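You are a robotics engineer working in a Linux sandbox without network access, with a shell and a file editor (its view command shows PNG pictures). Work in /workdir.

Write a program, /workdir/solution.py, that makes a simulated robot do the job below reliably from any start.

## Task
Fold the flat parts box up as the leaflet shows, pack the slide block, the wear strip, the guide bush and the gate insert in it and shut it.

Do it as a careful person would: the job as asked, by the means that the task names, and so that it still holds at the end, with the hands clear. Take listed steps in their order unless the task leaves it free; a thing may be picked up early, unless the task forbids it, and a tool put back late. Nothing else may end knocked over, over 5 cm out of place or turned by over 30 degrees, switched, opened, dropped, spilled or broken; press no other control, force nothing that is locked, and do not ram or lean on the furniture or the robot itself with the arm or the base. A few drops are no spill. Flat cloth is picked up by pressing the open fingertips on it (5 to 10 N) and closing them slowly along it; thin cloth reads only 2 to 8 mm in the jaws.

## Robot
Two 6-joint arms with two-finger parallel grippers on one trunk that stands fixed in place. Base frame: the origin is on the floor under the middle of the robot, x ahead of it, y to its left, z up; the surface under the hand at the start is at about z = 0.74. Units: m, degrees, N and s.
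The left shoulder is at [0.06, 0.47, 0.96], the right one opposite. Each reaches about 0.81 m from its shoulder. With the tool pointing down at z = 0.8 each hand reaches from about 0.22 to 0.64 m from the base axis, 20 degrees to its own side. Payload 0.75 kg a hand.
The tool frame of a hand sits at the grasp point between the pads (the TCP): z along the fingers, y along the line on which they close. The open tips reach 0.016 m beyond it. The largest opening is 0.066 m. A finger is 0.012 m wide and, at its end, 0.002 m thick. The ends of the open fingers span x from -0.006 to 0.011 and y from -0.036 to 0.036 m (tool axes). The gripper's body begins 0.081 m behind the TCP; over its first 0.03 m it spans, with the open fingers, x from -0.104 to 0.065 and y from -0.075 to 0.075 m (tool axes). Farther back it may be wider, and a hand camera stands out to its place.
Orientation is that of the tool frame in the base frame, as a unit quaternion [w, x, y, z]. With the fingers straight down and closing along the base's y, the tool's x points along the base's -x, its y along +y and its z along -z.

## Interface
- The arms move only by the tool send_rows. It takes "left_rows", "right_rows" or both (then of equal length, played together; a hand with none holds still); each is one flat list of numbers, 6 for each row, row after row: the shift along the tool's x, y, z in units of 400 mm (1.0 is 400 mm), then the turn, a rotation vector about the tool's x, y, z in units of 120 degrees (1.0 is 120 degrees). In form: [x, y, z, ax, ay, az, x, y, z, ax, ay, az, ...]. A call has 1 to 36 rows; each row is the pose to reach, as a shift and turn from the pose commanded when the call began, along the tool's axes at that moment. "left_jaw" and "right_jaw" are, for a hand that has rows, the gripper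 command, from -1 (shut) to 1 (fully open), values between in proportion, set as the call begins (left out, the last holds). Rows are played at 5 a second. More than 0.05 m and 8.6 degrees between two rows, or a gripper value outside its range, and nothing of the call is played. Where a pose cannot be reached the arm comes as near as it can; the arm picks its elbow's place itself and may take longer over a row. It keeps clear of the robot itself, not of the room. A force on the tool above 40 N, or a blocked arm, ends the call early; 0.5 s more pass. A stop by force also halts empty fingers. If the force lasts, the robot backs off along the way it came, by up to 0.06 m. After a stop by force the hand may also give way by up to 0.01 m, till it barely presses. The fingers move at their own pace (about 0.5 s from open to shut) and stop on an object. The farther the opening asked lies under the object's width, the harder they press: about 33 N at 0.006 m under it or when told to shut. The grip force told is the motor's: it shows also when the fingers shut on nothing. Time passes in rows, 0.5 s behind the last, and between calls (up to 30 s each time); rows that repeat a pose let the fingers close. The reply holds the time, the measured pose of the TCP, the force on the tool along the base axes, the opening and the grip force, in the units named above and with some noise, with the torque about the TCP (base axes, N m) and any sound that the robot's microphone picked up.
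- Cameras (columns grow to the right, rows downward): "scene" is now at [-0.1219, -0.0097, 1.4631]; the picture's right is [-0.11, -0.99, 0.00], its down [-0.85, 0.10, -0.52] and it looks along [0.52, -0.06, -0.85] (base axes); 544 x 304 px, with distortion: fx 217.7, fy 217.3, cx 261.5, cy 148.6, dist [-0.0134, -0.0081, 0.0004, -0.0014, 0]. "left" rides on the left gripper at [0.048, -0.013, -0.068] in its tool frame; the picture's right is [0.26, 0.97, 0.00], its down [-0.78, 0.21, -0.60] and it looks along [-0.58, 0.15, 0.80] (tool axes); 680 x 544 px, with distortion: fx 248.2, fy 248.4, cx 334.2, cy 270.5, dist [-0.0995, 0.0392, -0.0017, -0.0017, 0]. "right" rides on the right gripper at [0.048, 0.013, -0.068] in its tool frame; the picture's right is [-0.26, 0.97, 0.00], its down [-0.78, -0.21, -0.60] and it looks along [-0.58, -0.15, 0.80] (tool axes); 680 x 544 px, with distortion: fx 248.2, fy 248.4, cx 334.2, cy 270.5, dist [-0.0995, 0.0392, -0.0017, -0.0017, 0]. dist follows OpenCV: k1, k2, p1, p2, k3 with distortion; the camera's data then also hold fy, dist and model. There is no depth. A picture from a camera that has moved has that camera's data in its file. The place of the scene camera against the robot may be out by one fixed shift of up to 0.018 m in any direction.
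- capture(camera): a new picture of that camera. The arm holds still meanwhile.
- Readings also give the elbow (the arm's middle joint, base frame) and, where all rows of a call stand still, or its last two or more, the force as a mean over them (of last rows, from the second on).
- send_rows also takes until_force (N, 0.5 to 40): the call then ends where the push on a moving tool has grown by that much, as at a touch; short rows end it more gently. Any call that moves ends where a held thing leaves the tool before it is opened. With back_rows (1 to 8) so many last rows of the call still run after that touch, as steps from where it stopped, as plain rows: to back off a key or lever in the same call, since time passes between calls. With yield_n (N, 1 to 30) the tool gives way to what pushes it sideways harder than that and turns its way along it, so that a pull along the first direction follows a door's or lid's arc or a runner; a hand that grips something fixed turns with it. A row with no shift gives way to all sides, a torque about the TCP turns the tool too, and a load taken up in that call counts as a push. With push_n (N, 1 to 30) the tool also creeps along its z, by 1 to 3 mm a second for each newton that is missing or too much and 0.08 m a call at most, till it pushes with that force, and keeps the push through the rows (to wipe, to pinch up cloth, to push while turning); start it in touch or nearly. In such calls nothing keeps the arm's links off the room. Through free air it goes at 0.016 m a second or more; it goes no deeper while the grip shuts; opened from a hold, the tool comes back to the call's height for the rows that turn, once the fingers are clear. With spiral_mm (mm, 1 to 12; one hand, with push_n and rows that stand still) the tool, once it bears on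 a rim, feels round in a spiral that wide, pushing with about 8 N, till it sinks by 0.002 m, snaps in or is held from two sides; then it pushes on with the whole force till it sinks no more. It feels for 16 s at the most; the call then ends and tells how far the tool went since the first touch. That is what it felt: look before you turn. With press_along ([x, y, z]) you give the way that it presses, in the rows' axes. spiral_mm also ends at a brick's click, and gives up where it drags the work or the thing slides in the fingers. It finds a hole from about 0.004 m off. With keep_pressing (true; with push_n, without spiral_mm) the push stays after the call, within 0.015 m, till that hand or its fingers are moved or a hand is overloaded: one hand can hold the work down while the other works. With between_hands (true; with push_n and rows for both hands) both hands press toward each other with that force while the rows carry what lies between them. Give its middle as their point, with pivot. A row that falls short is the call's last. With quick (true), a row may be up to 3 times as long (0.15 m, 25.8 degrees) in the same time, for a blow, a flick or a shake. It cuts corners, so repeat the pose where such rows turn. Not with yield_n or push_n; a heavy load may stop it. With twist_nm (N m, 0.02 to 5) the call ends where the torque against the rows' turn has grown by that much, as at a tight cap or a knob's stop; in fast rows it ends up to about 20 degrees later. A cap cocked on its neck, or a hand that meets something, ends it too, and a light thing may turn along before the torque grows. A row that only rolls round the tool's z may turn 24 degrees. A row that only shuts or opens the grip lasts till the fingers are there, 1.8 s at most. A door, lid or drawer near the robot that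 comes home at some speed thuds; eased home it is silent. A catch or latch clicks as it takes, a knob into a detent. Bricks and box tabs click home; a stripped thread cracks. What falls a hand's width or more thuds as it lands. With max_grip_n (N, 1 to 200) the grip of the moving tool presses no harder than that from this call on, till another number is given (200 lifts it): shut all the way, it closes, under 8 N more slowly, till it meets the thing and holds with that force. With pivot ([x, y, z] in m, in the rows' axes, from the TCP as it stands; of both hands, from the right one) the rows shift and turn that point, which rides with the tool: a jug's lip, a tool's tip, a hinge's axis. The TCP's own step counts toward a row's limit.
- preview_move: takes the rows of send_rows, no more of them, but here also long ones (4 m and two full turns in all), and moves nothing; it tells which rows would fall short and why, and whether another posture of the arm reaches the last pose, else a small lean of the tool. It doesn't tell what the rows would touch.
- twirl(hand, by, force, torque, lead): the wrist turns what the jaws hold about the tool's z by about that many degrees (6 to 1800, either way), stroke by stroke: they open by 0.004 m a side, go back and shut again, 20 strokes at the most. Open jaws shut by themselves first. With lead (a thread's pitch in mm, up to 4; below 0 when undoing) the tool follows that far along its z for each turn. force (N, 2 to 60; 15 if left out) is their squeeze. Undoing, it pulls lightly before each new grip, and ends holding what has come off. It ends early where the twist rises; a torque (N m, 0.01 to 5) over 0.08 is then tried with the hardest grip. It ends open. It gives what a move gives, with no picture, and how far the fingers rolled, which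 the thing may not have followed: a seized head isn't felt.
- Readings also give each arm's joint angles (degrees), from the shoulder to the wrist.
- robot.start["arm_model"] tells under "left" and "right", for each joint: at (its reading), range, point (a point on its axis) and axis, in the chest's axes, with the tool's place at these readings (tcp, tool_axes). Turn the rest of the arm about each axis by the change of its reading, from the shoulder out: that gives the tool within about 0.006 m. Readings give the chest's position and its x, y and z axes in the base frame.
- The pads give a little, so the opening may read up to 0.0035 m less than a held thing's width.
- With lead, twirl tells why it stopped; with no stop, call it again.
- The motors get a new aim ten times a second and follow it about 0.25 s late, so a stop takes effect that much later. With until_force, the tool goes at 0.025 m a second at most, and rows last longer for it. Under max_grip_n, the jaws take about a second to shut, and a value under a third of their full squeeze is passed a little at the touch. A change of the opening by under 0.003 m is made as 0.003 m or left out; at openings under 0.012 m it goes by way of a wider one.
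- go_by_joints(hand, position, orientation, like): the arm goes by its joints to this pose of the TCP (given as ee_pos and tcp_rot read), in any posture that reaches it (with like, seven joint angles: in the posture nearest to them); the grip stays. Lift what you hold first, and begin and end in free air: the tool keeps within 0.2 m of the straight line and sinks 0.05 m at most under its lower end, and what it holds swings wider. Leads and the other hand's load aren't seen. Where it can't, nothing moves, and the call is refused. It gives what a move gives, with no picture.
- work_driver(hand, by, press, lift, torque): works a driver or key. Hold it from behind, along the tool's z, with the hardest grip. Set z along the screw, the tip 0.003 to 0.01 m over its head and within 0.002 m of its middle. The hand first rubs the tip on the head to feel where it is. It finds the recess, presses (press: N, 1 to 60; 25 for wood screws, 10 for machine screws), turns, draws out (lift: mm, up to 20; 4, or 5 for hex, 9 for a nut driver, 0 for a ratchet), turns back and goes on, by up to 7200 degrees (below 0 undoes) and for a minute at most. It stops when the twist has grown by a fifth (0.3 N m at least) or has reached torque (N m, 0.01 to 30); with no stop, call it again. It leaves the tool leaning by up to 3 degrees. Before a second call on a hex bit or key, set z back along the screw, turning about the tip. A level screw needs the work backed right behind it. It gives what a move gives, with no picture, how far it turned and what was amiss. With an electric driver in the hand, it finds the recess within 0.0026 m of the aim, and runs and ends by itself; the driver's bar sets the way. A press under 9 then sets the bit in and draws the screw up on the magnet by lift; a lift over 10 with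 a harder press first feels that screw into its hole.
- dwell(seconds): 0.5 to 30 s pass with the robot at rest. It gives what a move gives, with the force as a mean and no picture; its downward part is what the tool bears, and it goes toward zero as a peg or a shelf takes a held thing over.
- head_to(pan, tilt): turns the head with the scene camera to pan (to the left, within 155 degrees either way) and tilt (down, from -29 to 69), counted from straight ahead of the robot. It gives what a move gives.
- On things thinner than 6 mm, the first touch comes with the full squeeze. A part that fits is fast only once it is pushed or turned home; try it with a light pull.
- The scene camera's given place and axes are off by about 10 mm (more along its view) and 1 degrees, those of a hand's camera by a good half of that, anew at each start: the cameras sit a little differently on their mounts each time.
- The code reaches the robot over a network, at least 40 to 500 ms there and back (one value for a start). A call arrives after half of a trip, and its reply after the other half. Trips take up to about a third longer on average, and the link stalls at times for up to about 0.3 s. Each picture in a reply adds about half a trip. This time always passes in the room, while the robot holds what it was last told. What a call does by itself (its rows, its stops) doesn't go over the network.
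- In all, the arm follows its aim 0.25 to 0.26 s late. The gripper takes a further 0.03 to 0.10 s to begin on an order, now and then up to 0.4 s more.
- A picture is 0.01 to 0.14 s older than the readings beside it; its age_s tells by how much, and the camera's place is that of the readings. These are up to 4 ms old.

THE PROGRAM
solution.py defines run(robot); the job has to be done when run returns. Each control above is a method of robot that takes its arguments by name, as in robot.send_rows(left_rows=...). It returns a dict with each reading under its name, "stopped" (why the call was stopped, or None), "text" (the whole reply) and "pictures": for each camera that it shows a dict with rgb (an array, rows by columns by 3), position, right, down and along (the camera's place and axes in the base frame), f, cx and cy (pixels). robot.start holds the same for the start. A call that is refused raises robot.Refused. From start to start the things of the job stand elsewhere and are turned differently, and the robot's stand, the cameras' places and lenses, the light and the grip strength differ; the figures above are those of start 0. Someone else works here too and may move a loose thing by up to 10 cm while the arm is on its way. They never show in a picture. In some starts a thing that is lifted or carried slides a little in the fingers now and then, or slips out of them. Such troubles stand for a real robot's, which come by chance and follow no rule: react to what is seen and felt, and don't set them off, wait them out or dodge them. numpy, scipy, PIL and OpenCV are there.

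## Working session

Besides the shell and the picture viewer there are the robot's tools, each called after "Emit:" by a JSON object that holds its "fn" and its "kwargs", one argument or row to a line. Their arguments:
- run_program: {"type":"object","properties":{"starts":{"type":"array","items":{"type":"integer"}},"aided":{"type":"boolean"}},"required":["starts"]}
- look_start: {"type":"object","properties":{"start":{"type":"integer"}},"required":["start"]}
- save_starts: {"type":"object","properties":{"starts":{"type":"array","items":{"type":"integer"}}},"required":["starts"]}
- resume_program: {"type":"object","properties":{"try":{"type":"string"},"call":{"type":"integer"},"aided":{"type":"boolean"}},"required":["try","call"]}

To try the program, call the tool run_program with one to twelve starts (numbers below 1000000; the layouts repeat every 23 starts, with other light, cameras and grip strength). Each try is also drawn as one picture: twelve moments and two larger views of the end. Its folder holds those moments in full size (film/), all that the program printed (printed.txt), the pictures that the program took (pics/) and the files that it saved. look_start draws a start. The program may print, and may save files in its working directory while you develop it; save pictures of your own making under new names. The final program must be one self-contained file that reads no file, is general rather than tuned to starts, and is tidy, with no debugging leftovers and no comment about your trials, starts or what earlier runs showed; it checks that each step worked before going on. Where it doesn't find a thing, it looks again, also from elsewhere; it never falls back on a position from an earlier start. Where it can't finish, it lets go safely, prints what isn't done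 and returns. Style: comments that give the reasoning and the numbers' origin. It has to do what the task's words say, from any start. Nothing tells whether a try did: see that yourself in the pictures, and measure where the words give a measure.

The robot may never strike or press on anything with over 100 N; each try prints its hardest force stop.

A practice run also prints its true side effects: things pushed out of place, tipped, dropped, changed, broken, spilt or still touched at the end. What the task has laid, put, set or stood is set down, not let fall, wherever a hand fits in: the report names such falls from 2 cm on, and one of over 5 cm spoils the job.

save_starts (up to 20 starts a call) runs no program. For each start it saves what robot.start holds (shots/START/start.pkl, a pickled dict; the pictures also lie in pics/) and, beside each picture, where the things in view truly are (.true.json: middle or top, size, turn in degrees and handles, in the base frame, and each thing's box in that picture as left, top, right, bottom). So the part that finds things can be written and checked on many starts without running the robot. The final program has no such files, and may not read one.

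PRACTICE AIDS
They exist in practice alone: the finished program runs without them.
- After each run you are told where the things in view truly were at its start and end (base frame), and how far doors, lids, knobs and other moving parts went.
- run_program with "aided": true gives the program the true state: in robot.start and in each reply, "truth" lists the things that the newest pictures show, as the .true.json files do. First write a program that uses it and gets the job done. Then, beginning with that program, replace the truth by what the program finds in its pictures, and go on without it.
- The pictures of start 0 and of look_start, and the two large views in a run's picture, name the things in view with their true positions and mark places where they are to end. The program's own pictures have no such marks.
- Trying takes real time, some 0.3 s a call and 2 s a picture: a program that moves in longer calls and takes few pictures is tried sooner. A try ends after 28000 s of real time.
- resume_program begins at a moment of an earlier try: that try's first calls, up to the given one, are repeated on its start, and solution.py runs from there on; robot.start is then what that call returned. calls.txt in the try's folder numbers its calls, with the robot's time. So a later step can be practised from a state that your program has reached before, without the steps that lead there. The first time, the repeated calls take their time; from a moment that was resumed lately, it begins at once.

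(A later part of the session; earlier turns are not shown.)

```bash
cd /workdir && cat src/a_head.py src/c_view.py src/d_arm.py
```

```text
"""Fold the flat parts box up as its leaflet shows, pack the four parts in it and shut it.

The head's camera finds the flat blank. The blank then serves as the target on which both arms and
their cameras are calibrated, as the readings alone are some degrees out at the fingertips.

From there on the box is followed as a model of hinged panels, fitted to the hand's pictures before
and after every action. That fit is also the check: a step is repeated until its creases rest at the
wanted angles. Between steps the box is slid to where the arms have room and reach for the next one.

Poses are 4 x 4 matrices in the base frame. Lengths are metres and angles radians, except in the
tables and arguments that are marked as mm or degrees.
"""
import re

import numpy as np
import cv2
from scipy.ndimage import map_coordinates
from scipy.spatial.transform import Rotation

MM = 0.001
DEG = np.pi / 180
X, Y, Z = np.eye(3)
TABLE = 0.74


class GiveUp(Exception):
    """The job cannot be finished; the text says why."""


class Mishap(Exception):
    """A move did not go as planned; the step is looked at and tried again."""


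# ---------------------------------------------------------------- rigid motions
def unit(v):
    v = np.asarray(v, float)
    return v / np.linalg.norm(v)


def turn(rotvec):
    """Rotation matrix of a rotation vector (Rodrigues)."""
    x, y, z = rotvec
    a = (x * x + y * y + z * z) ** 0.5
    if a < 1e-12:
        return np.eye(3)
    K = np.array([[0, -z, y], [z, 0, -x], [-y, x, 0]]) / a
    return np.eye(3) + np.sin(a) * K + (1 - np.cos(a)) * K @ K


def rotvec_of(R):
    return Rotation.from_matrix(R).as_rotvec()


def pose(R=None, p=(0, 0, 0)):
    T = np.eye(4)
    T[:3, :3] = np.eye(3) if R is None else R
    T[:3, 3] = p
    return T


def inverse(T):
    return pose(T[:3, :3].T, -T[:3, :3].T @ T[:3, 3])


def carry(T, points):
    return np.asarray(points, float) @ T[:3, :3].T + T[:3, 3]


def nudge(v):
    """Pose of a small shift v[:3] and turn v[3:]."""
    return pose(turn(v[3:]), v[:3])


def about(point, rotvec):
    """Turn about an axis through a point."""
    R = turn(rotvec)
    return pose(R, point - R @ point)


def axes(z, y):
    """Tool axes with the fingers along z, closing as nearly along y as that allows."""
    z = unit(z)
    y = unit(y - z * np.dot(y, z))
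    return np.column_stack([np.cross(y, z), y, z])


def wrap(angle):
    return (angle + np.pi) % (2 * np.pi) - np.pi


def least_squares(residuals, x, steps=4, h=1e-5):
    """Gauss-Newton; returns the solution and its covariance."""
    x = np.array(x, float)
    for _ in range(steps):
        r = residuals(x)
        J = np.column_stack([(residuals(x + h * e) - r) / h for e in np.eye(len(x))])
        covariance = np.linalg.inv(J.T @ J)
        x -= covariance @ J.T @ r
    return x, covariance


# ---------------------------------------------------------------- pictures
class View:
    """One picture with its lens and its camera's pose (x right, y down, z along)."""

    def __init__(self, picture):
        self.rgb = np.asarray(picture["rgb"])
        self.focal = np.array([picture["f"], picture.get("fy", picture["f"])])
        self.centre = np.array([picture["cx"], picture["cy"]])
        self.dist = np.array(picture.get("dist", np.zeros(5)), float)
        R = np.column_stack([picture["right"], picture["down"], picture["along"]])
        self.camera = pose(Rotation.from_matrix(R).as_matrix(), picture["position"])
        smooth = cv2.GaussianBlur(self.rgb.astype(np.float32), (0, 0), 0.7)
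        # The robot is black: wide dark patches hide the scene and their borders are no card edges.
        brightness = smooth.max(2)
        dark = (brightness < 0.36 * np.percentile(brightness, 92)).astype(np.uint8)
        dark = cv2.morphologyEx(dark, cv2.MORPH_OPEN, np.ones((9, 9), np.uint8))
        self.hidden = cv2.dilate(dark, np.ones((7, 7), np.uint8)) > 0
        # White card in the shade is darker than the wood, but it is bluer under any light. So its outline is
        # sought in the blue that exceeds the wood's share; the card's brown cut edge has none of that either.
        red, blue = smooth[..., 0], smooth[..., 2]
        self.pale = np.maximum(blue - np.percentile((blue / (red + 1))[~self.hidden], 8) * red, -4)
        self.log_pale = {width: cv2.GaussianBlur(np.log(self.pale + 10) / 2, (0, 0), width / 2) for width in (2, 4)}

    def distort(self, xy):
        k1, k2, p1, p2, k3 = self.dist
        x, y = xy[..., 0], xy[..., 1]
        r2 = x * x + y * y
        gain = 1 + r2 * (k1 + r2 * (k2 + r2 * k3))
        return np.stack([x * gain + 2 * p1 * x * y + p2 * (r2 + 2 * x * x),
                         y * gain + 2 * p2 * x * y + p1 * (r2 + 2 * y * y)], -1)

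    def project(self, points, camera=None):
        """Pixels of base-frame points; points behind the camera land far outside the picture."""
        camera = self.camera if camera is None else camera
        c = (np.asarray(points, float) - camera[:3, 3]) @ camera[:3, :3]
        xy = np.clip(c[..., :2] / np.maximum(c[..., 2:], 1e-4), -4, 4)
        return np.where(c[..., 2:] > 1e-4, self.distort(xy) * self.focal + self.centre, -1e4)

    def rays(self, pixels, camera=None):
        camera = self.camera if camera is None else camera
        aim = (np.asarray(pixels, float) - self.centre) / self.focal
        xy = aim.copy()
        for _ in range(25):
            xy += 0.6 * (aim - self.distort(xy))
        d = np.concatenate([xy, np.ones_like(xy[..., :1])], -1)
        return d / np.linalg.norm(d, axis=-1, keepdims=True) @ camera[:3, :3].T

    def shows(self, pixels, border=3):
        """Which pixels lie in the picture and are not covered by the robot."""
        h, w = self.hidden.shape
        u, v = pixels[..., 0], pixels[..., 1]
        inside = (u >= border) & (v >= border) & (u < w - 1 - border) & (v < h - 1 - border)
        return inside & ~self.hidden[np.clip(v + 0.5, 0, h - 1).astype(int), np.clip(u + 0.5, 0, w - 1).astype(int)]

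    def sample(self, image, pixels):
        return map_coordinates(image, [pixels[..., 1], pixels[..., 0]], order=1, mode="nearest")


class Outline:
    """The borders of the white face that a view should show for a supposed box."""

    def __init__(self, view, box, camera=None, panels=PANELS):
        self.view = view
        camera = view.camera if camera is None else camera
        poses = box.panel_poses()
        self.panel = np.concatenate([[list(PANELS).index(name)] * len(RIMS[name][0]) for name in panels])
        self.local = np.vstack([RIMS[name][0] for name in panels])
        self.points = points = np.vstack([carry(poses[name], RIMS[name][0]) for name in panels])
        along = np.vstack([RIMS[name][1] @ poses[name][:3, :3].T for name in panels])
        self.pixels = view.project(points, camera)
        tangent = view.project(points + along * 0.2 * MM, camera) - self.pixels
        self.normals = tangent[:, ::-1] * [1, -1] / (np.linalg.norm(tangent, axis=1)[:, None] + 1e-9)
        self.range = np.linalg.norm(points - camera[:3, 3], axis=1)
        self.keep(view.shows(self.pixels))
        beside = np.vstack([self.pixels - 0.4 * self.normals, self.pixels + 0.4 * self.normals])
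        kind, depth = cast_rays(poses, camera[:3, 3], view.rays(beside, camera))
        kind, depth = kind.reshape(2, -1), depth.reshape(2, -1)
        self.normals[kind[1] == WHITE] *= -1
        self.keep((kind.max(0) == WHITE) & (kind.min(0) <= CUT) & (depth.min(0) > self.range - 3 * MM))

    def keep(self, chosen):
        for field in ("panel", "local", "points", "pixels", "normals", "range"):
            setattr(self, field, getattr(self, field)[chosen])

    def predicted(self, poses, camera):
        T = np.array([poses[name] for name in PANELS])[self.panel]
        return self.view.project(np.einsum("nij,nj->ni", T[:, :3, :3], self.local) + T[:, :3, 3], camera)

    def snap(self, reach):
        """Move each point along its normal to the best bright-to-dark step within reach pixels."""
        steps = np.arange(-reach - 1.5, reach + 1.6, 0.5)
        lines = self.pixels[:, None] + steps[:, None] * self.normals[:, None]
        aside = (self.normals[:, ::-1] * [1, -1])[:, None]
        level = sum(self.view.sample(self.view.pale, lines + k * aside) for k in (-1, 0, 1)) / 3
        drop = level[:, :-4] - level[:, 4:]
        contrast = drop / (level[:, :-4] + 10)
        merit = drop * np.exp(-0.5 * (steps[2:-2] / (reach + 1)) ** 2) * self.view.shows(lines[:, 2:-2], 1)
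        peak = (drop[:, 1:-1] >= drop[:, :-2]) & (drop[:, 1:-1] >= drop[:, 2:])
        best = np.where(peak, merit[:, 1:-1], -1).argmax(1) + 1
        rows = np.arange(len(best))
        a, b, c = (drop[rows, best + k] for k in (-1, 0, 1))
        self.offset = steps[best + 2] + 0.25 * np.clip((a - c) / np.minimum(a - 2 * b + c, -1e-6), -1, 1)
        self.found = (contrast[rows, best] > 0.09) & (merit[rows, best] > 0) & peak[rows, best - 1]
        self.targets = self.pixels + self.offset[:, None] * self.normals

    def misfit(self, poses, camera):
        return np.sum((self.predicted(poses, camera) - self.targets) * self.normals, 1) * self.found

# ---------------------------------------------------------------- the arms
# Link sizes and joint ranges follow from robot.start["arm_model"].
UPPER_ARM, ELBOW_SET, FOREARM, HAND = 0.3059, 11.31 * DEG, 0.300, 0.1997
RANGES = np.radians([[-175, 175], [-104, 70], [2, 178], [-175, 175], [-105, 126], [-175, 175]])
# Friction leaves each joint this far short of its aim, and gravity pulls it this far beyond it
# for each metre that the hand stands out from it (aim against reading, over free moves).
DEAD_BAND = np.radians([0.1, 0.75, 0.35, 0.17, 0.25, 0.17])
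SAG = np.radians([0, 2.5, 1.7, 1.0, 1.0, 0])
# The servos' stiffness (N m a radian), from the readings while pressing on the table.
STIFFNESS = np.array([43, 265, 227, 10.4, 37, 10.4])
# The robot's own deck overhangs the table, and the arms stop 30 mm short of it (mapped with preview_move).
DECK_EDGE, DECK_TOP, DECK_GAP = 0.15, 0.82, 30 * MM
OPEN = 66 * MM
FULL_GRIP = 200
LONGEST_ROW = (45 * MM, 8 * DEG)
# Middle of a fingertip's end in tool axes, the jaws shut; the end is 10 mm wide.
TIP = np.array([3.2, 0, 16]) * MM


def finger(side, opening=OPEN):
    """End of the inner face of the finger on the tool's +y (1) or -y (-1) side."""
    return TIP + Y * side * opening / 2


def placed(point, R, at=TIP):
    """Tool pose with axes R that brings the tool point `at` to a point."""
    return pose(R, point - R @ at)


def raised(T, height):
    return pose(None, Z * height) @ T


def backed(T, distance):
    return T @ pose(None, -Z * distance)


def heading(angle):
    return np.array([np.cos(angle), np.sin(angle), 0])


def leaning(tilt, toward, y):
    """Tool axes with the hand leaning from upright toward a level direction."""
    return axes(-Z * np.cos(tilt) - unit(toward) * np.sin(tilt), y)


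# Corners of the gripper's body and of the wrist behind it, from the robot's description.
BODY = np.array([(x, y, z) for x in (-0.104, 0.065) for y in (-0.075, 0.075) for z in (-0.081, -0.111)]
                + [(x, y, -HAND) for x in (-0.04, 0.04) for y in (-0.04, 0.04)])


def hand_balls(T, opening):
    """The hand as spheres (centres, radii): slide rail, brackets, wrist and the tapering fingers."""
    balls = [(0, y, -100, 26) for y in (-50, -25, 0, 25, 50)] + [(-50, 0, -110, 30), (-78, 0, -110, 30), (45, 0, -88, 25)]
    balls += [(0, 0, z, 40) for z in (-140, -180, -220)]
    balls += [(x, s * (opening / MM / 2 + r), z, r) for s in (1, -1)
              for x, z, r in ((3, 10, 4), (2, -5, 8), (0, -25, 13), (0, -50, 18), (0, -70, 20))]
    balls = np.array(balls) * MM
    return carry(T, balls[:, :3]), balls[:, 3]


OPEN_HAND = hand_balls(np.eye(4), OPEN)


def deck_room(T):
    centres = carry(T, OPEN_HAND[0])
    return (np.hypot((centres[:, 0] - DECK_EDGE).clip(0), (centres[:, 2] - DECK_TOP).clip(0)) - OPEN_HAND[1]).min() - DECK_GAP


def clearance(T, opening, points):
    centres, radii = hand_balls(T, opening)
    return (np.linalg.norm(centres[:, None] - points, axis=2) - radii[:, None]).min()


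class Push:
    """A tool pose in which the tool point `at` also presses with a force (N, base axes)."""

    def __init__(self, T, force=(0, 0, 0), at=TIP):
        self.T, self.force, self.at = T, np.asarray(force, float), at


def between(A, B, share):
    return pose(A[:3, :3] @ turn(share * rotvec_of(A[:3, :3].T @ B[:3, :3])), A[:3, 3] + share * (B[:3, 3] - A[:3, 3]))


def apart(A, B):
    return np.linalg.norm(A[:3, 3] - B[:3, 3]), np.linalg.norm(rotvec_of(A[:3, :3].T @ B[:3, :3]))


def line(A, B, step=10 * MM):
    """Poses from just after A to B, a step (or 0.6 degrees for each of its mm) apart."""
    shift, angle = apart(A, B)
    n = int(max(shift / step, angle / min(7 * DEG, step * 10)) + 0.999) or 1
    return [between(A, B, k / n) for k in range(1, n + 1)]


class Arm:
    """One arm: its kinematics, what calibration found, and what it was last told."""

    def __init__(self, name):
        self.name = name
        self.side = 1 if name == "left" else -1
        self.shoulder = np.array([0.06, 0.47 * self.side, 0.96])
        g = self.side
        view = np.column_stack([[0.256 * g, 0.9667, 0], [-0.7757, 0.2055 * g, -0.5968], [-0.577, 0.1526 * g, 0.8024]])
        self.mount = pose(Rotation.from_matrix(view).as_matrix(), [0.0475, -0.0127 * g, -0.0673])
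        self.zero_errors = np.zeros(6)   # true joint angles less their readings
        self.mount_error = np.zeros(6)
        self.lead = np.zeros(6)          # how far the aim is set ahead, against friction
        self.trim = np.zeros(6)
        self.told = self.goal = self.aim = self.aim_joints = self.joints = self.read_pose = self.force = self.width = None

    def forward(self, q):
        g = -self.side
        R = turn(Z * g * q[0])
        elbow = self.shoulder + R @ turn(Y * (q[1] + ELBOW_SET)) @ Z * UPPER_ARM
        R = R @ turn(Y * (q[1] + q[2]))
        wrist = elbow + R[:, 2] * FOREARM
        R = R @ turn(Z * g * q[3]) @ turn(Y * q[4]) @ turn(Z * g * q[5])
        return pose(R, wrist + R[:, 2] * HAND)

    def jacobian(self, q, at):
        """Shift of a tool point (rows 0 to 2) and turn of the tool (3 to 5) for each joint."""
        T = self.forward(q)
        moved = [self.forward(q + 1e-4 * e) for e in np.eye(6)]
        return np.column_stack([np.r_[carry(M, at) - carry(T, at), rotvec_of(M[:3, :3] @ T[:3, :3].T)] for M in moved]) / 1e-4

    def give(self, push, direction):
        """How far (m) a newton along a direction moves the pressing point against the servos."""
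        return np.sum((direction @ self.jacobian(self.reach(push.T), push.at)[:3]) ** 2 / STIFFNESS)

    def solve(self, T):
        """True joint angles for a tool pose, elbow up and wrist bent down; None if out of reach."""
        g = -self.side
        w = T[:3, 3] - T[:3, 2] * HAND - self.shoulder
        d = np.linalg.norm(w)
        if not 0.1 < d < UPPER_ARM + FOREARM - 0.2 * MM:
            return None
        heading, pitch = np.arctan2(w[1], w[0]), np.arctan2(np.hypot(w[0], w[1]), w[2])
        q2 = pitch - np.arccos((UPPER_ARM ** 2 + d * d - FOREARM ** 2) / (2 * UPPER_ARM * d)) - ELBOW_SET
        q3 = pitch + np.arccos((FOREARM ** 2 + d * d - UPPER_ARM ** 2) / (2 * FOREARM * d)) - q2
        M = (turn(Z * heading) @ turn(Y * (q2 + q3))).T @ T[:3, :3]
        return np.array([g * heading, q2, q3, g * np.arctan2(M[1, 2], M[0, 2]), np.arccos(np.clip(M[2, 2], -1, 1)),
                         g * np.arctan2(M[2, 1], -M[2, 0])])

    def reach(self, T):
        q = self.solve(T)
        if q is None:
            raise Mishap(f"the {self.name} hand cannot reach {np.round(T[:3, 3], 3)}")
        return q

    def ease(self, T):
        """How far (radians) a pose keeps from the joints' stops, the stretched elbow and wrist, and the deck (2 mm a degree)."""
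        q = self.solve(T)
        if q is None:
            return -1.0
        q = q - self.zero_errors
        return min((q - RANGES[:, 0]).min(), (RANGES[:, 1] - q).min(), q[2] - 22 * DEG, q[4] - 8 * DEG,
                   deck_room(self.forward(q)) * DEG / (2 * MM))

    def path_ease(self, path):
        """The least ease along a path; none if a joint would have to flip on the way."""
        ease = min(self.ease(T) for T in path)
        if ease > 0 and np.abs(np.diff([self.solve(T) for T in path], axis=0)).max() > 150 * DEG:
            return -1.0
        return ease

    def read(self, reply):
        w, x, y, z = reply[self.name + "_tcp_rot"]
        self.read_pose = pose(Rotation.from_quat([x, y, z, w]).as_matrix(), reply[self.name + "_ee_pos"])
        self.joints = np.radians(np.delete(reply[self.name + "_joint angles"], 2))
        self.force = np.array(reply.get(self.name + "_mean force", reply[self.name + "_force"]))
        self.width = reply[self.name + "_width"]

    def corrected(self, joints, read_pose, zero_errors):
        return self.forward(joints + zero_errors) @ inverse(self.forward(joints)) @ read_pose

    @property
    def tool(self):
        """Where the tool truly is."""
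        return self.corrected(self.joints, self.read_pose, self.zero_errors)

    @property
    def camera(self):
        return self.tool @ self.mount @ nudge(self.mount_error)

    def lag(self, at=TIP):
        """From where a tool point is to where it was sent."""
        return carry(self.aim, at) - carry(self.tool, at)

    def restart(self):
        """Drop the last aim and go on from where the hand stands."""
        self.aim, self.aim_joints = self.tool, self.joints + self.zero_errors
        self.goal, self.lead, self.trim = Push(self.aim), np.zeros(6), np.zeros(6)

    def order_for(self, goal):
        """The pose to ask for so that the tool, coming from its last aim, truly gets to a pose or Push."""
        self.goal = goal if isinstance(goal, Push) else Push(goal)
        T = self.goal.T
        q = self.reach(T)
        if self.aim_joints is not None:
            self.lead = np.clip(self.lead + 4 * (q - self.aim_joints), -DEAD_BAND, DEAD_BAND)
        self.aim, self.aim_joints = T, q
        levers = -self.jacobian(q, -0.09 * Z)[2]
        strain = self.goal.force @ self.jacobian(q, self.goal.at)[:3] / STIFFNESS
        # Pressing down takes the arm's weight off its joints, and with it part of their friction.
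        lead = self.lead * np.clip(1 + self.goal.force[2] / 40, 0.5, 1)
        return self.forward(q - self.zero_errors - SAG * levers + strain + lead + self.trim)

    def correct(self, at):
        """Shift the joints' aims by what the readings still lack; a degree counts as a millimetre."""
        tool = self.tool
        weights = np.r_[[1 / MM] * 3, [1 / DEG] * 3]
        J = self.jacobian(self.aim_joints, at) * weights[:, None]
        miss = np.r_[carry(self.aim, at) - carry(tool, at), rotvec_of(self.aim[:3, :3] @ tool[:3, :3].T)] * weights
        lack = np.linalg.solve(J.T @ J + np.eye(6) / DEG ** 2, J.T @ miss)
        off = np.abs(lack) * np.linalg.norm(J, axis=0) > 0.4
        pulling = self.lead * np.sign(lack) > 0.5 * DEAD_BAND
        self.trim = np.clip(self.trim + lack * (off & pulling), -1.5 * DEG, 1.5 * DEG)
        self.lead = np.where(off & ~pulling, DEAD_BAND * np.sign(lack), self.lead)


class Hands:
    """Sends the moves of both arms and keeps their readings."""

    def __init__(self, robot):
        self.robot = robot
        self.left, self.right = self.arms = Arm("left"), Arm("right")
        self.clicks = 0
        self.take(robot.start)
        for arm in self.arms:
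            arm.told = arm.read_pose
            arm.restart()

    def take(self, reply):
        self.reply = reply
        self.clicks += reply["text"].count("click")
        for arm in self.arms:
            arm.read(reply)

    def send(self, control, arm, order, **call):
        """Make a call that ends at the pose `order`, and keep track of the pose that the robot counts the next rows from."""
        try:
            self.take(control(**call))
        except self.robot.Refused as refusal:
            arm.restart()
            raise Mishap(f"refused: {refusal}")
        arm.told, stopped = order, self.reply["stopped"]
        if stopped or "out of reach" in self.reply["text"]:
            log('   STOP', news(self.reply))  #DBG
            # A stop makes both hands hold where they stand; a pose out of reach, only the one.
            for each in self.arms if stopped else [arm]:
                each.told = each.read_pose
            arm.restart()
            raise Mishap(stopped or "out of reach")

    def go(self, arm, T):
        """Travel through free air, by the joints."""
        arm.trim = np.zeros(6)
        order = arm.order_for(T)
        x, y, z, w = Rotation.from_matrix(order[:3, :3]).as_quat()
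        self.send(self.robot.go_by_joints, arm, order, hand=arm.name, position=order[:3, 3].tolist(), orientation=[w, x, y, z],
                  like=np.insert(np.degrees(arm.aim_joints), 2, 0).tolist())

    def play(self, arm, path, jaw=None, **options):
        """Play tool poses or Pushes at five a second; the jaws get their new opening as the first begins."""
        orders = [arm.told]
        try:
            for goal in path:
                last, new = orders[-1], arm.order_for(goal)
                n = 1 + int(max(np.divide(apart(last, new), LONGEST_ROW)))
                orders += [between(last, new, (i + 1) / n) for i in range(n)]
        except Mishap:
            arm.restart()
            raise
        if jaw is not None:
            options[arm.name + "_jaw"] = float(np.clip(2 * jaw / OPEN - 1, -1, 1))
        for first in range(1, len(orders), 36):
            steps = [inverse(arm.told) @ order for order in orders[first:first + 36]]
            options[arm.name + "_rows"] = [float(r) for T in steps for r in (*T[:3, 3] / 0.4, *rotvec_of(T[:3, :3]) / (120 * DEG))]
            self.send(self.robot.send_rows, arm, orders[first + len(steps) - 1], **options)

    def slide(self, arm, path, **options):
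        """Like play, where card is meant to slide out of the jaws: the robot's stop for that is passed over."""
        for _ in range(2):
            try:
                return self.play(arm, path, **options)
            except Mishap as why:
                row = re.search(r"row (\d+).*left the tool", str(why))
                if not row:
                    raise
                path = path[min(int(row[1]), len(path)) - 1:]
                other = self.left if arm is self.right else self.right
                self.play(other, [other.goal])
        self.play(arm, path, **options)

    def move(self, arm, *poses, step=10 * MM, **options):
        """Straight lines through the poses."""
        path = [arm.aim]
        for T in poses:
            path += line(path[-1], T, step)
        self.play(arm, path[1:], **options)

    def set_jaws(self, arm, opening, squeeze=FULL_GRIP):
        self.play(arm, [arm.goal], opening, max_grip_n=squeeze)

    def settle(self, arm, at=TIP, within=1.2 * MM):
        """In free air: work off what friction has left of the last move."""
        for _ in range(4):
            if np.linalg.norm(arm.lag(at)) < within:
                break
            arm.correct(at)
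            self.play(arm, [arm.aim])

    def look(self, arm):
        """A picture from a hand; opening the jaws clears the view and lets the arm come to rest."""
        self.set_jaws(arm, OPEN)
        view = View(self.robot.capture(camera=arm.name)["pictures"][arm.name])
        view.camera = arm.camera
        keep(self, view, arm.name)  #DBG
        return view
```

```bash
cd /workdir && cat src/f_survey.py src/i_fold.py src/m_shut.py
```

```text
# ---------------------------------------------------------------- looking round and calibrating
DOWN = axes(-Z, Y)
PARK = {"left": placed([0.30, 0.33, 1.03], DOWN), "right": placed([0.31, -0.42, 1.03], DOWN)}
# Beyond this the upright leaflet may stand; no hand needs to go so far.
FAR_LIMIT = 0.64


def aimed(arm, target, R, distance, offset):
    """Tool pose whose camera has the target in the upper half of its picture, `offset` from the tool's z.

    The fingers hide much of the lower half."""
    return placed(target - R @ turn(-Y * offset) @ Z * distance, R, arm.mount[:3, 3])


def good_viewpoint(arm, T, height):
    corners = carry(T, np.vstack([BODY, TIP]))
    if arm.ease(T) < 10 * DEG or corners[:, 2].min() < TABLE + height or corners[:, 0].max() > FAR_LIMIT:
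        return False
    q = arm.solve(T)
    return abs(q[3]) < 65 * DEG and abs(q[5]) < 140 * DEG


def overview(arm, target, along, distance, earlier):
    """A near-by pose that looks down on the target, the picture's width along a direction, from elsewhere than before."""
    def merit(T):
        parallax = min([np.linalg.norm((T @ arm.mount)[:2, 3] - view.camera[:2, 3]) for view in earlier] + [0.12])
        return parallax / 0.02 - 12 * (1 + T[2, 2]) - np.abs(arm.solve(T) - arm.aim_joints).max() - 6 * (1 - abs((T @ arm.mount)[:3, 0] @ along))

    away = (target - arm.shoulder) * [1, 1, 0]
    target = np.clip(target - unit(away) * max(np.linalg.norm(away) - 0.62, 0), [NEAR_LIMIT, -1, 0], [FAR_LIMIT - 0.05, 1, 1])
    choice = [aimed(arm, target, leaning(tilt * DEG, heading(azimuth), heading(roll)), distance, 12 * DEG)
              for tilt in (0, 15, 30) for azimuth in np.radians(np.arange(0, 360, 45 if tilt else 360))
              for roll in np.radians(np.arange(0, 360, 20))]
    choice = [T for T in choice if good_viewpoint(arm, T, 0.16)]
    if not choice:
        raise GiveUp(f"the {arm.name} hand finds no place to look from")
    return max(choice, key=merit)


def viewpoints(arm, target, count):
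    """Tool poses whose camera sees the target, chosen to differ as much as they can in every joint."""
    choice = []
    for tilt, distance in ((0, 0.3), (25, 0.24), (45, 0.24), (55, 0.3)):
        for azimuth in np.radians(np.arange(0, 360, 30 if tilt else 360)):
            for roll in np.radians(np.arange(0, 360, 30)):
                T = aimed(arm, target, leaning(tilt * DEG, heading(azimuth), heading(roll)), distance, 20 * DEG)
                if good_viewpoint(arm, T, 0.085):
                    choice.append((arm.solve(T) * [3, 3, 2, 1, 1.5, 0.5], T))
    if len(choice) < count:
        raise GiveUp(f"the {arm.name} hand finds no place to look at the box from")
    chosen = [max(choice, key=lambda c: c[1][2, 3] - c[1][2, 2])]
    while len(chosen) < count:
        chosen.append(max(choice, key=lambda c: min(np.linalg.norm(c[0] - d[0]) for d in chosen)))
    route = [chosen.pop(0)]
    while chosen:
        route.append(chosen.pop(int(np.argmin([np.abs(c[0] - route[-1][0]).max() for c in chosen]))))
    return [T for _, T in route]


def calibrate(hands, box):
    """Use the flat blank as a target to find where hands and cameras truly are; returns the blank's place."""
    sightings, fingers = [], []
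    for arm in hands.arms:
        arm.zero_errors, arm.mount_error = np.zeros(6), np.zeros(6)
    for arm in (hands.right, hands.left):
        target = carry(box.frame, [0, 0.02, 0])
        home = (arm.shoulder - target) * [1, 1, 0]
        target += unit(home) * max(np.linalg.norm(home) - 0.64, 0)
        views, used = [], 0
        for T in viewpoints(arm, target, 9):
            hands.go(arm, T)
            views.append(hands.look(arm))
            fit, covariance = align_camera(views[-1], box, (75, 45, 30, 15)[min(used, 3)] * MM, 20 * MM)
            log('%.2f' % fit, end=' ')  #DBG
            if fit > 0.75:
                used += 1
                sightings.append(Sighting(arm, views[-1], box, covariance))
                box = adjust(hands.arms, box, sightings, fingers)
        if used < 5:
            raise Mishap(f"the {arm.name} hand's camera does not make out the flat box")
        fingers.append(FingerPicture(arm, views))
        box = adjust(hands.arms, box, sightings, fingers)
        log(arm.name, 'zero', arm.zero_errors / DEG, 'mount', arm.mount_error[:3] / MM, arm.mount_error[3:] / DEG, 'finger px %.2f' % np.abs(fingers[-1].misfit(arm.mount_error)).mean(), 'box %.1f %.1f %.2f' % (box.x / MM, box.y / MM, box.yaw / DEG))  #DBG
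        hands.go(arm, PARK[arm.name])
    return box
# ---------------------------------------------------------------- folding with one hand
HOVER = 0.11


class Fork:
    """One finger pins the card beside a crease while the other prises up the flat panel beyond it.

    The blank weighs too little to stay put against a crease, so something must hold it down."""

    def __init__(self, hands, arm, box, name, along):
        self.hands, self.arm = hands, arm
        poses = box.panel_poses()
        parent = poses[PANELS[name][0]]
        point, axis = crease_line(name)
        self.out = parent[:3, :3] @ PANELS[name][1]
        # The front wall is taken by the fold of its hem, since the hem itself stands up by then.
        edge = carry(poses["top"], crease_line("inner")[0]) if name == "front" else carry(poses[name], point + PANELS[name][1] * panel_length(name))
        reach = (edge - carry(parent, point)) @ self.out + CARD / 2 * np.sin(box.folds[name])
        self.inset = min(OPEN - 3.5 * MM - reach, 20 * MM)
        self.span = self.inset + reach
        self.overhang = edge[2] - TABLE + 12 * MM if name == "front" else None
        self.start = self.pin = carry(parent, point + np.abs(axis) * along + Z * CARD / 2) - self.out * self.inset
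        self.flat = -CARD / OPEN   # the tilt with one finger on the card and one on the table
        self.ease, self.side = max((arm.path_ease([self.goal(tilt, OPEN, side=side).T for tilt in np.radians([0, 15, 30, 44])]), side)
                                   for side in (1, -1))
        if min(self.pin[0], edge[0] + (self.pin - carry(parent, point))[0]) < NEAR_LIMIT - 0.01:
            self.ease = min(self.ease, 0)
        self.hover = raised(self.goal(0, OPEN).T, HOVER)

    def goal(self, tilt, opening, press=0, other=0, side=None):
        """The line of the jaws rises by tilt; the pinning finger presses with `press`, the other with `other`."""
        side = side or self.side
        R = axes(self.out * np.sin(tilt) - Z * np.cos(tilt), side * (self.out * np.cos(tilt) + Z * np.sin(tilt)))
        heel = 2 * MM * (tilt > 0)   # a tilted fingertip stands on the outer edge of its 2 mm end
        at = finger(-side, opening + 2 * heel)
        centre = at + (finger(side, opening) - at) * other / max(press + other, 1)
        return Push(placed(self.pin - self.out * heel, R, at), -Z * (press + other), centre)

    def land(self, press):
        hands, arm = self.hands, self.arm
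        T = self.goal(self.flat, OPEN).T
        if self.overhang:
            outside = pose(None, self.out * 18 * MM) @ T
            hands.move(arm, raised(outside, 70 * MM), raised(outside, self.overhang), step=15 * MM, jaw=OPEN)
        else:
            hands.move(arm, raised(T, 50 * MM), step=25 * MM, jaw=OPEN)
        hands.move(arm, raised(T, 6 * MM), step=15 * MM)
        hands.settle(arm)
        hands.play(arm, [T, self.goal(self.flat, OPEN, press / 2, 2), self.goal(self.flat, OPEN, press, 3)])

    def prise(self, span, squeeze, press, tilts, shove):
        """Squeeze the panel's edge toward the pin and tilt the hand: friction takes the edge along.

        The hand also shoves inward. Dragged the other way, the blank would load only the pin."""
        def goal(tilt, other=0):
            # As the panel rises, its edge comes nearer the pin by some 7 mm a radian.
            push = self.goal(tilt, span - 7 * MM * max(tilt, 0), press * (1 - 0.3 * tilt), other)
            push.force -= self.out * min(shove / self.arm.give(push, self.out), 6)
            return push

        self.hands.play(self.arm, [goal(self.flat, 3)] * 3, span - 18 * MM, max_grip_n=squeeze)
        tips(self, 'squeezed (span %.1f)' % (span / MM))  #DBG
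        span = self.arm.width
        self.hands.play(self.arm, [goal(tilt) for tilt in np.radians(tilts)])
        tips(self, 'tilted')  #DBG

    def slid(self):
        """How far the pinning finger, and the blank under it, has slid."""
        return (carry(self.arm.tool, finger(-self.side, self.arm.width)) - self.start) * [1, 1, 0]

    def lower(self, tilt, press):
        """Let the panel go and put the free finger back on the table; the blank stays where it has slid to."""
        self.pin = self.pin - self.arm.lag(finger(-self.side, self.arm.width)) * [1, 1, 0]
        # Opening the jaws of a steeply tilted hand would drive the pinning finger into the table.
        self.hands.play(self.arm, [self.goal(t, self.arm.width, press) for t in np.linspace(tilt, 16 * DEG, 4)])
        self.hands.play(self.arm, [self.goal(t, OPEN, press) for t in np.linspace(14 * DEG, self.flat, 4)], OPEN)

    def pump(self):
        """Two strokes: the first breaks the crease, the second gets under the edge that then stands up."""
        self.land(14)
        self.prise(self.span, 10, 19, [-2, -1, *range(1, 22, 2), *range(25, 38, 3)], 38 * MM)
        self.lower(37 * DEG, 10)
        self.prise(self.span - 2 * MM, 7, 15, range(2, 43, 4), 19 * MM)

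    def leave(self):
        """Open the jaws with the pinning finger kept in place, so that the panel springs back unhindered."""
        arm = self.arm
        T = placed(carry(arm.tool, finger(-self.side, arm.width)) + Z * 3 * MM, arm.aim[:3, :3], finger(-self.side))
        self.hands.move(arm, T, step=12 * MM, jaw=OPEN, max_grip_n=FULL_GRIP)
        self.hands.move(arm, raised(backed(T, 25 * MM), 25 * MM), raised(self.goal(0, OPEN).T, HOVER), step=20 * MM)


class Grip:
    """A panel held by its faces. Turning it presses its parent onto the table, which gives the counter-force."""

    def __init__(self, hands, arm, name, tips, inward, states, sides=(1, -1)):
        """The fingers point along `inward` and end at `tips`, both given in the flat blank."""
        self.hands, self.arm, self.name, self.box = hands, arm, name, states[0]
        self.slant = np.eye(4)   # how the hand departs from the box's true shape, to put a load on it
        poses = [box.panel_poses()[name] for box in states]
        seats = [placed(tips, axes(inward, side * Z)) for side in sides]
        self.ease, self.seat = max(((arm.path_ease([backed(poses[0] @ seat, 35 * MM)] + [T @ seat for T in poses]), seat) for seat in seats),
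                                   key=lambda pair: pair[0])
        self.hover = backed(self.tool(self.box), 30 * MM)
        self.hover = raised(self.hover, max(TABLE + 0.1 - carry(self.hover, TIP)[2], 30 * MM))

    def tool(self, box):
        return self.slant @ box.panel_poses()[self.name] @ self.seat

    def take(self, box, opening, T=None):
        self.box, T = box, self.tool(box) if T is None else T
        self.hands.move(self.arm, raised(backed(T, 35 * MM), 20 * MM), step=25 * MM, jaw=opening, max_grip_n=FULL_GRIP)
        self.hands.move(self.arm, backed(T, 30 * MM))
        self.hands.settle(self.arm)
        self.hands.move(self.arm, T)
        self.hands.set_jaws(self.arm, 0)
        log('   grip %.1f' % (self.arm.width / MM), self.arm.lag() / MM, end='')  #DBG

    def check(self):
        """Card in the jaws reads 1.8 mm, as the pads give; shut on nothing they read 0."""
        if not 0.8 * MM < self.arm.width < 6 * MM:
            raise Mishap(f"the {self.name} is not in the jaws")

    def scoop(self, box, held):
        """Take a panel that stands flatter than the hand can lean: the squeeze brings it up to the state `held`."""
        angle = np.arcsin(-self.tool(held)[2, 2])
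        point, out = crease_line(self.name)[0], PANELS[self.name][1]
        along = carry(self.seat, TIP) - point
        along -= out * np.dot(along, out)
        crossing = carry(box.panel_poses()[self.name], point + along + out * (panel_length(self.name) - 11 * MM))
        T = placed(crossing, self.tool(held)[:3, :3], TIP - Z * 10 * MM)
        T = backed(T, max(TABLE + 3 * MM + 15 * MM * np.cos(angle) - carry(T, TIP)[2], 0) / np.sin(angle))
        self.take(held, 30 * MM, T)
        # The squeeze can bring the panel upright only as the hand rises.
        self.box = self.box.changed(shift=(carry(T, TIP) - carry(self.tool(self.box), TIP)) * [1, 1, 0])
        self.hands.move(self.arm, self.tool(self.box), step=4 * MM)
        log('   risen %.1f' % (self.arm.width / MM), self.arm.lag() / MM)  #DBG
        self.check()

    def bring(self, box, press=0, step=10 * MM):
        n = max(len(line(self.tool(self.box), self.tool(box), step)), int(abs(box.folds[self.name] - self.box.folds[self.name]) / (6 * DEG)))
        # Where the arm is stiff, half a millimetre of error would use up a newton; so the aim also goes a little lower.
        path = [Push(raised(self.tool(blend(self.box, box, k / n)), -0.1 * MM * press), -Z * press) for k in range(n + 1)]
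        self.box = box
        self.hands.play(self.arm, path)

    def bend(self, degrees, press=3):
        self.bring(self.box.changed({self.name: degrees * DEG}), press)

    def take_higher(self, by):
        """Grip again nearer the edge. The panel must stand at rest, or it would lift the box with the finger."""
        self.hands.play(self.arm, [self.tool(self.box)] * 2, 26 * MM)
        self.seat = backed(self.seat, by)
        self.hands.move(self.arm, self.tool(self.box))
        self.hands.set_jaws(self.arm, 0)
        self.check()

    def flatten(self, stages):
        """Beyond 136 degrees the hand cannot lean with the panel; the upper finger presses it on alone.

        A stage is the jaws' opening (mm) and rows of the panel's angle, the hand's lean and the force."""
        upper = -1 if self.seat[2, 1] > 0 else 1
        spot = carry(self.seat, TIP) - Z * CARD / 2

        def goal(opening, angle, lean, force):
            R = self.tool(self.box.changed({self.name: (90 + lean) * DEG}))[:3, :3]
            at = finger(upper, max(opening * MM, CARD))
            point = carry(self.box.changed({self.name: angle * DEG}).panel_poses()[self.name], spot)
            return Push(placed(point, R, at), -Z * force, at)

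        try:
            for opening, rows in stages:
                self.hands.play(self.arm, [goal(opening, *row) for row in rows], opening * MM)
        except Mishap:
            pass   # stopped by force, the panel has been pressed as far as it goes
        log('   flatten', opening, peek(self.hands, self.arm), self.arm.force, self.arm.lag(self.arm.goal.at) / MM)  #DBG
        angle, lean, force = rows[-1]
        self.hands.play(self.arm, [goal(opening, a, min(lean, a - 90), force * max(a - 140, 0) / (angle - 140) / 2)
                                   for a in np.arange(angle, 90, -8)])
        self.hands.move(self.arm, raised(self.arm.aim, 70 * MM), step=20 * MM)

    def release(self, opening):
        T = self.tool(self.box)
        self.hands.play(self.arm, [T] * 2, opening)
        self.hands.move(self.arm, backed(T, 40 * MM), raised(backed(T, 40 * MM), 40 * MM), step=20 * MM)


# A crease springs back to 0.6 of what it was bent beyond 15 degrees, so only a panel pressed nearly
# flat stays upright. The sides' ears meet the walls at 150 degrees; the wings can go to 176.
PRESS_DOWN = [(0, [(140, 46, 6), (144, 46, 10), (146, 46, 12)]), (13, [(148, 46, 12), (148, 46, 12), (150, 40, 14), (151, 40, 16)])]
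PRESS_FLAT = [PRESS_DOWN[0], (13, [(149, 46, 12), (152, 40, 12)]), (20, [(156, 32, 13), (162, 24, 13)]),
              (26, [(167, 15, 13), (172, 8, 14), (176, 5, 15), (176, 5, 15)])]


def edge_grip(hands, arm, name, along, states, depth=22 * MM):
    point, axis = crease_line(name)
    out = PANELS[name][1]
    return Grip(hands, arm, name, point + np.abs(axis) * along + out * (panel_length(name) - depth), -out, states)


def ear_grip(hands, arm, box, name):
    """From above, on the upright side's ear, with ease to roll it in by 165 degrees."""
    side = PANELS[name][0]
    up = PANELS[side][1]
    states = [box.changed({side: 86 * DEG, name: angle}) for angle in np.linspace(box.folds[name], 165 * DEG, 5)]
    return Grip(hands, arm, name, crease_line(name)[0] + PANELS[name][1] * 34 * MM + up * 126 * MM, -up, states)


class Drag:
    """The fingertips press on a flat wing or ear and slide the blank: rubber grips card better than card does wood."""
    PRESS = 12

    def __init__(self, hands, arm, states):
        self.hands, self.arm = hands, arm
        few = states[:-1:3] + states[-1:]

        def merit(seat):
            path = [state.frame @ seat for state in few]
            ease, points = arm.path_ease(path), np.array(path)[:, :3, 3]
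            # Fingertips twist on the card unless they travel some 0.25 m for each radian that it is to turn.
            lacking = 0.25 * np.abs(wrap(np.diff([state.yaw for state in few]))) - np.linalg.norm(np.diff(points, axis=0), axis=1)
            return -9 if ease < 0 else (min(ease, 12 * DEG) - 4 * lacking.clip(0).sum() - 5 * max(NEAR_LIMIT - points[:, 0].min(), 0)
                                        - 0.02 * np.abs(arm.solve(path[0]) - arm.aim_joints).max())

        spots = [(sign * 107, 205) for sign in SIDES.values()]
        spots += [(sign * 116, y) for side, sign in SIDES.items() for y in (-96, 94) if states[0].folds[side + " side"] < 5 * DEG]
        self.seat = max((placed(np.r_[np.array(spot) * MM, CARD], axes(-Z, heading(roll)))
                         for spot in spots for roll in np.radians(np.arange(0, 360, 30))), key=merit)
        self.hover = raised(states[0].frame @ self.seat, HOVER)
        log('   drag', carry(self.seat, TIP)[:2] / MM, '%.2f' % merit(self.seat))  #DBG

    def run(self, states):
        hands, arm = self.hands, self.arm
        path = [states[0].frame @ self.seat]
        for state in states[1:]:
            path += line(path[-1], state.frame @ self.seat, 14 * MM)
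        hands.move(arm, raised(path[0], 6 * MM), step=20 * MM, jaw=20 * MM)
        hands.settle(arm)
        pulls = [Push(T, self.PRESS * (0.3 * unit(T[:3, 3] - last[:3, 3]) - Z)) for last, T in zip(path, path[1:])]
        hands.play(arm, [Push(path[0], -Z * share * self.PRESS) for share in (0, 0.5, 1)] + pulls
                   + [Push(path[-1], -Z * share * self.PRESS) for share in (1, 0.5, 0)])
        hands.move(arm, raised(path[-1], 10 * MM), raised(path[-1], HOVER), step=20 * MM)


class Tow:
    """Once a side stands up, it is the handle by which the box is slid."""

    def __init__(self, hands, arm, states):
        def grip(name):
            lifted = {name: min(states[0].folds[name] + 10 * DEG, 88 * DEG)}
            return edge_grip(hands, arm, name, 0, [state.changed(lifted) for state in states[::3] + states[-1:]])

        self.held = max((grip(name) for name in upright_sides(states[0])), key=lambda grip: grip.ease)
        self.hover = raised(self.held.tool(self.held.box), 80 * MM)

    def run(self, states):
        held = self.held
        states = [state.changed({held.name: held.box.folds[held.name]}) for state in states]
        held.take(states[0], 44 * MM)
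        held.check()
        held.hands.play(held.arm, [Push(held.tool(state), -Z) for state in states])
        held.box = states[-1]
        held.release(44 * MM)


def upright_sides(box):
    return [side + " side" for side in SIDES if box.folds[side + " side"] > 55 * DEG]
# ---------------------------------------------------------------- shutting the lid
class Lid:
    """One finger pushes the lid over from behind while the other tucks the flap in ahead of it.

    A state is the back wall's angle, the lid's, and how far the hand's lean lags behind the lid (degrees)."""
    PUSH = [(75, 12, 30), (89, 28, 50), (90, 55, 93)]
    DOWN = [(89, 78, 44), (89, 80, 70), (89, 84, 95), (89, 93, 92)]

    def __init__(self, hands, arm, box):
        self.hands, self.arm, self.box = hands, arm, box
        back, lid = box.folds["back"] / DEG, box.folds["lid"] / DEG
        self.tucked = back + lid > 162   # the flap's tip passes the wall's top at 161 degrees
        self.start = (back, lid, 85 if self.tucked else 15)
        self.ease, self.side = max((self.ease_with(side), side) for side in (1, -1))
        self.approach = self.behind(*self.start, 0, gap=14).T
        self.hover = raised(backed(self.approach, 55 * MM), 0.05 if self.tucked else 0.12)

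    def ease_with(self, side):
        self.side = side
        return self.arm.path_ease([self.behind(*state, 0).T for state in [self.start] + self.PUSH + self.DOWN])

    def behind(self, back, lid, lag, opening, gap=0, press=0):
        """The pushing fingertip on the lid's outer face, 32 mm from the flap."""
        panel = self.box.bent(back=back, lid=lid).panel_poses()["lid"]
        R = self.box.frame[:3, :3] @ turn(X * (back + lid - 90 - lag) * DEG) @ axes(-Z, self.side * Y)
        at = finger(self.side, opening)
        return Push(placed(carry(panel, crease_line("flap")[0] * Y - np.array([0, 32, gap]) * MM), R, at), panel[:3, 2] * press, at)

    def through(self, states, opening, **more):
        path = []
        for a, b in zip(np.array(states), np.array(states[1:])):
            n = int(abs(b[0] + b[1] - a[0] - a[1]) / 3.5 + abs(b[2] - a[2]) / 8) + 1
            path += [self.behind(*(a + (b - a) * (k + 1) / n), opening, **more) for k in range(n)]
        self.hands.slide(self.arm, path)
        log('    ', peek(self.hands, self.arm), self.arm.lag() / MM)  #DBG

    def pinch(self, back, lid, flap):
        """One tip behind the lid and one outside the flap, and the opening that this takes."""
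        poses = self.box.bent(back=back, lid=lid, flap=flap).panel_poses()
        crease = crease_line("flap")[0] * Y
        on_lid, on_flap = carry(poses["lid"], crease - Y * 32 * MM), carry(poses["flap"], crease + Y * 26 * MM)
        across = on_lid - on_flap
        opening, R = np.linalg.norm(across), axes(np.cross(across, self.box.frame[:3, 0]), self.side * across)
        return placed(on_lid, R, finger(self.side, opening)), opening

    def push_over(self):
        hands, arm = self.hands, self.arm
        self.through([self.start] + self.PUSH, 0, gap=2)
        for opening in np.array([15, 30, 45, 58]) * MM:
            hands.play(arm, [self.behind(*self.PUSH[-1], opening)], opening)
        hands.play(arm, [self.behind(90, 55, lag, opening) for lag in (87, 80, 73, 68)])
        hands.settle(arm, finger(self.side, opening))

    def tuck(self):
        """The flap rests wide open, so that its spring holds the shut lid; it is pinched in only to pass the wall.

        Up to a right angle the corner slips ahead of the fingers, so the flap stays some 20 degrees short of its aim."""
        hands, arm = self.hands, self.arm
        for lid, flap in ((57, 72), (59, 85), (61, 98), (62, 110)):
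            goal, opening = self.pinch(89, lid, flap)
            hands.slide(arm, [goal] * 2, jaw=opening)
            log('     pinch', peek(hands, arm), arm.lag() / MM, '%.1f' % (arm.width / MM))  #DBG
        for flap in (122, 132, 142):
            goal, opening = self.pinch(89, 63, flap)
            hands.slide(arm, line(arm.aim, goal, 5 * MM) + [goal], jaw=opening)
            log('     pinch', peek(hands, arm), arm.lag() / MM, '%.1f' % (arm.width / MM))  #DBG
            for lids in ((65, 67, 69), (71, 73, 75), (76, 77, 78)):
                hands.slide(arm, [self.pinch(89, lid, flap)[0] for lid in lids])
                log('    ', peek(hands, arm), arm.lag() / MM, arm.force)  #DBG
                if arm.lag()[2] < -6 * MM:
                    break
            else:
                return
        raise Mishap("the lid has come down on a wall")

    def close(self):
        hands, arm = self.hands, self.arm
        hands.move(arm, backed(self.approach, 55 * MM), step=20 * MM, jaw=0, max_grip_n=FULL_GRIP)
        hands.settle(arm)
        hands.move(arm, self.approach)
        if self.tucked:
            self.through([self.start, self.DOWN[-1]], 0, press=1)
        else:
            self.push_over()
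            self.tuck()
            self.through(self.DOWN, arm.width, press=1)
        hands.slide(arm, [self.behind(*self.DOWN[-1], arm.width, press=force) for force in (4, 6, 6)])
        hands.move(arm, raised(arm.aim, 30 * MM), step=4 * MM)
        hands.move(arm, raised(arm.aim, 70 * MM), step=20 * MM)
```

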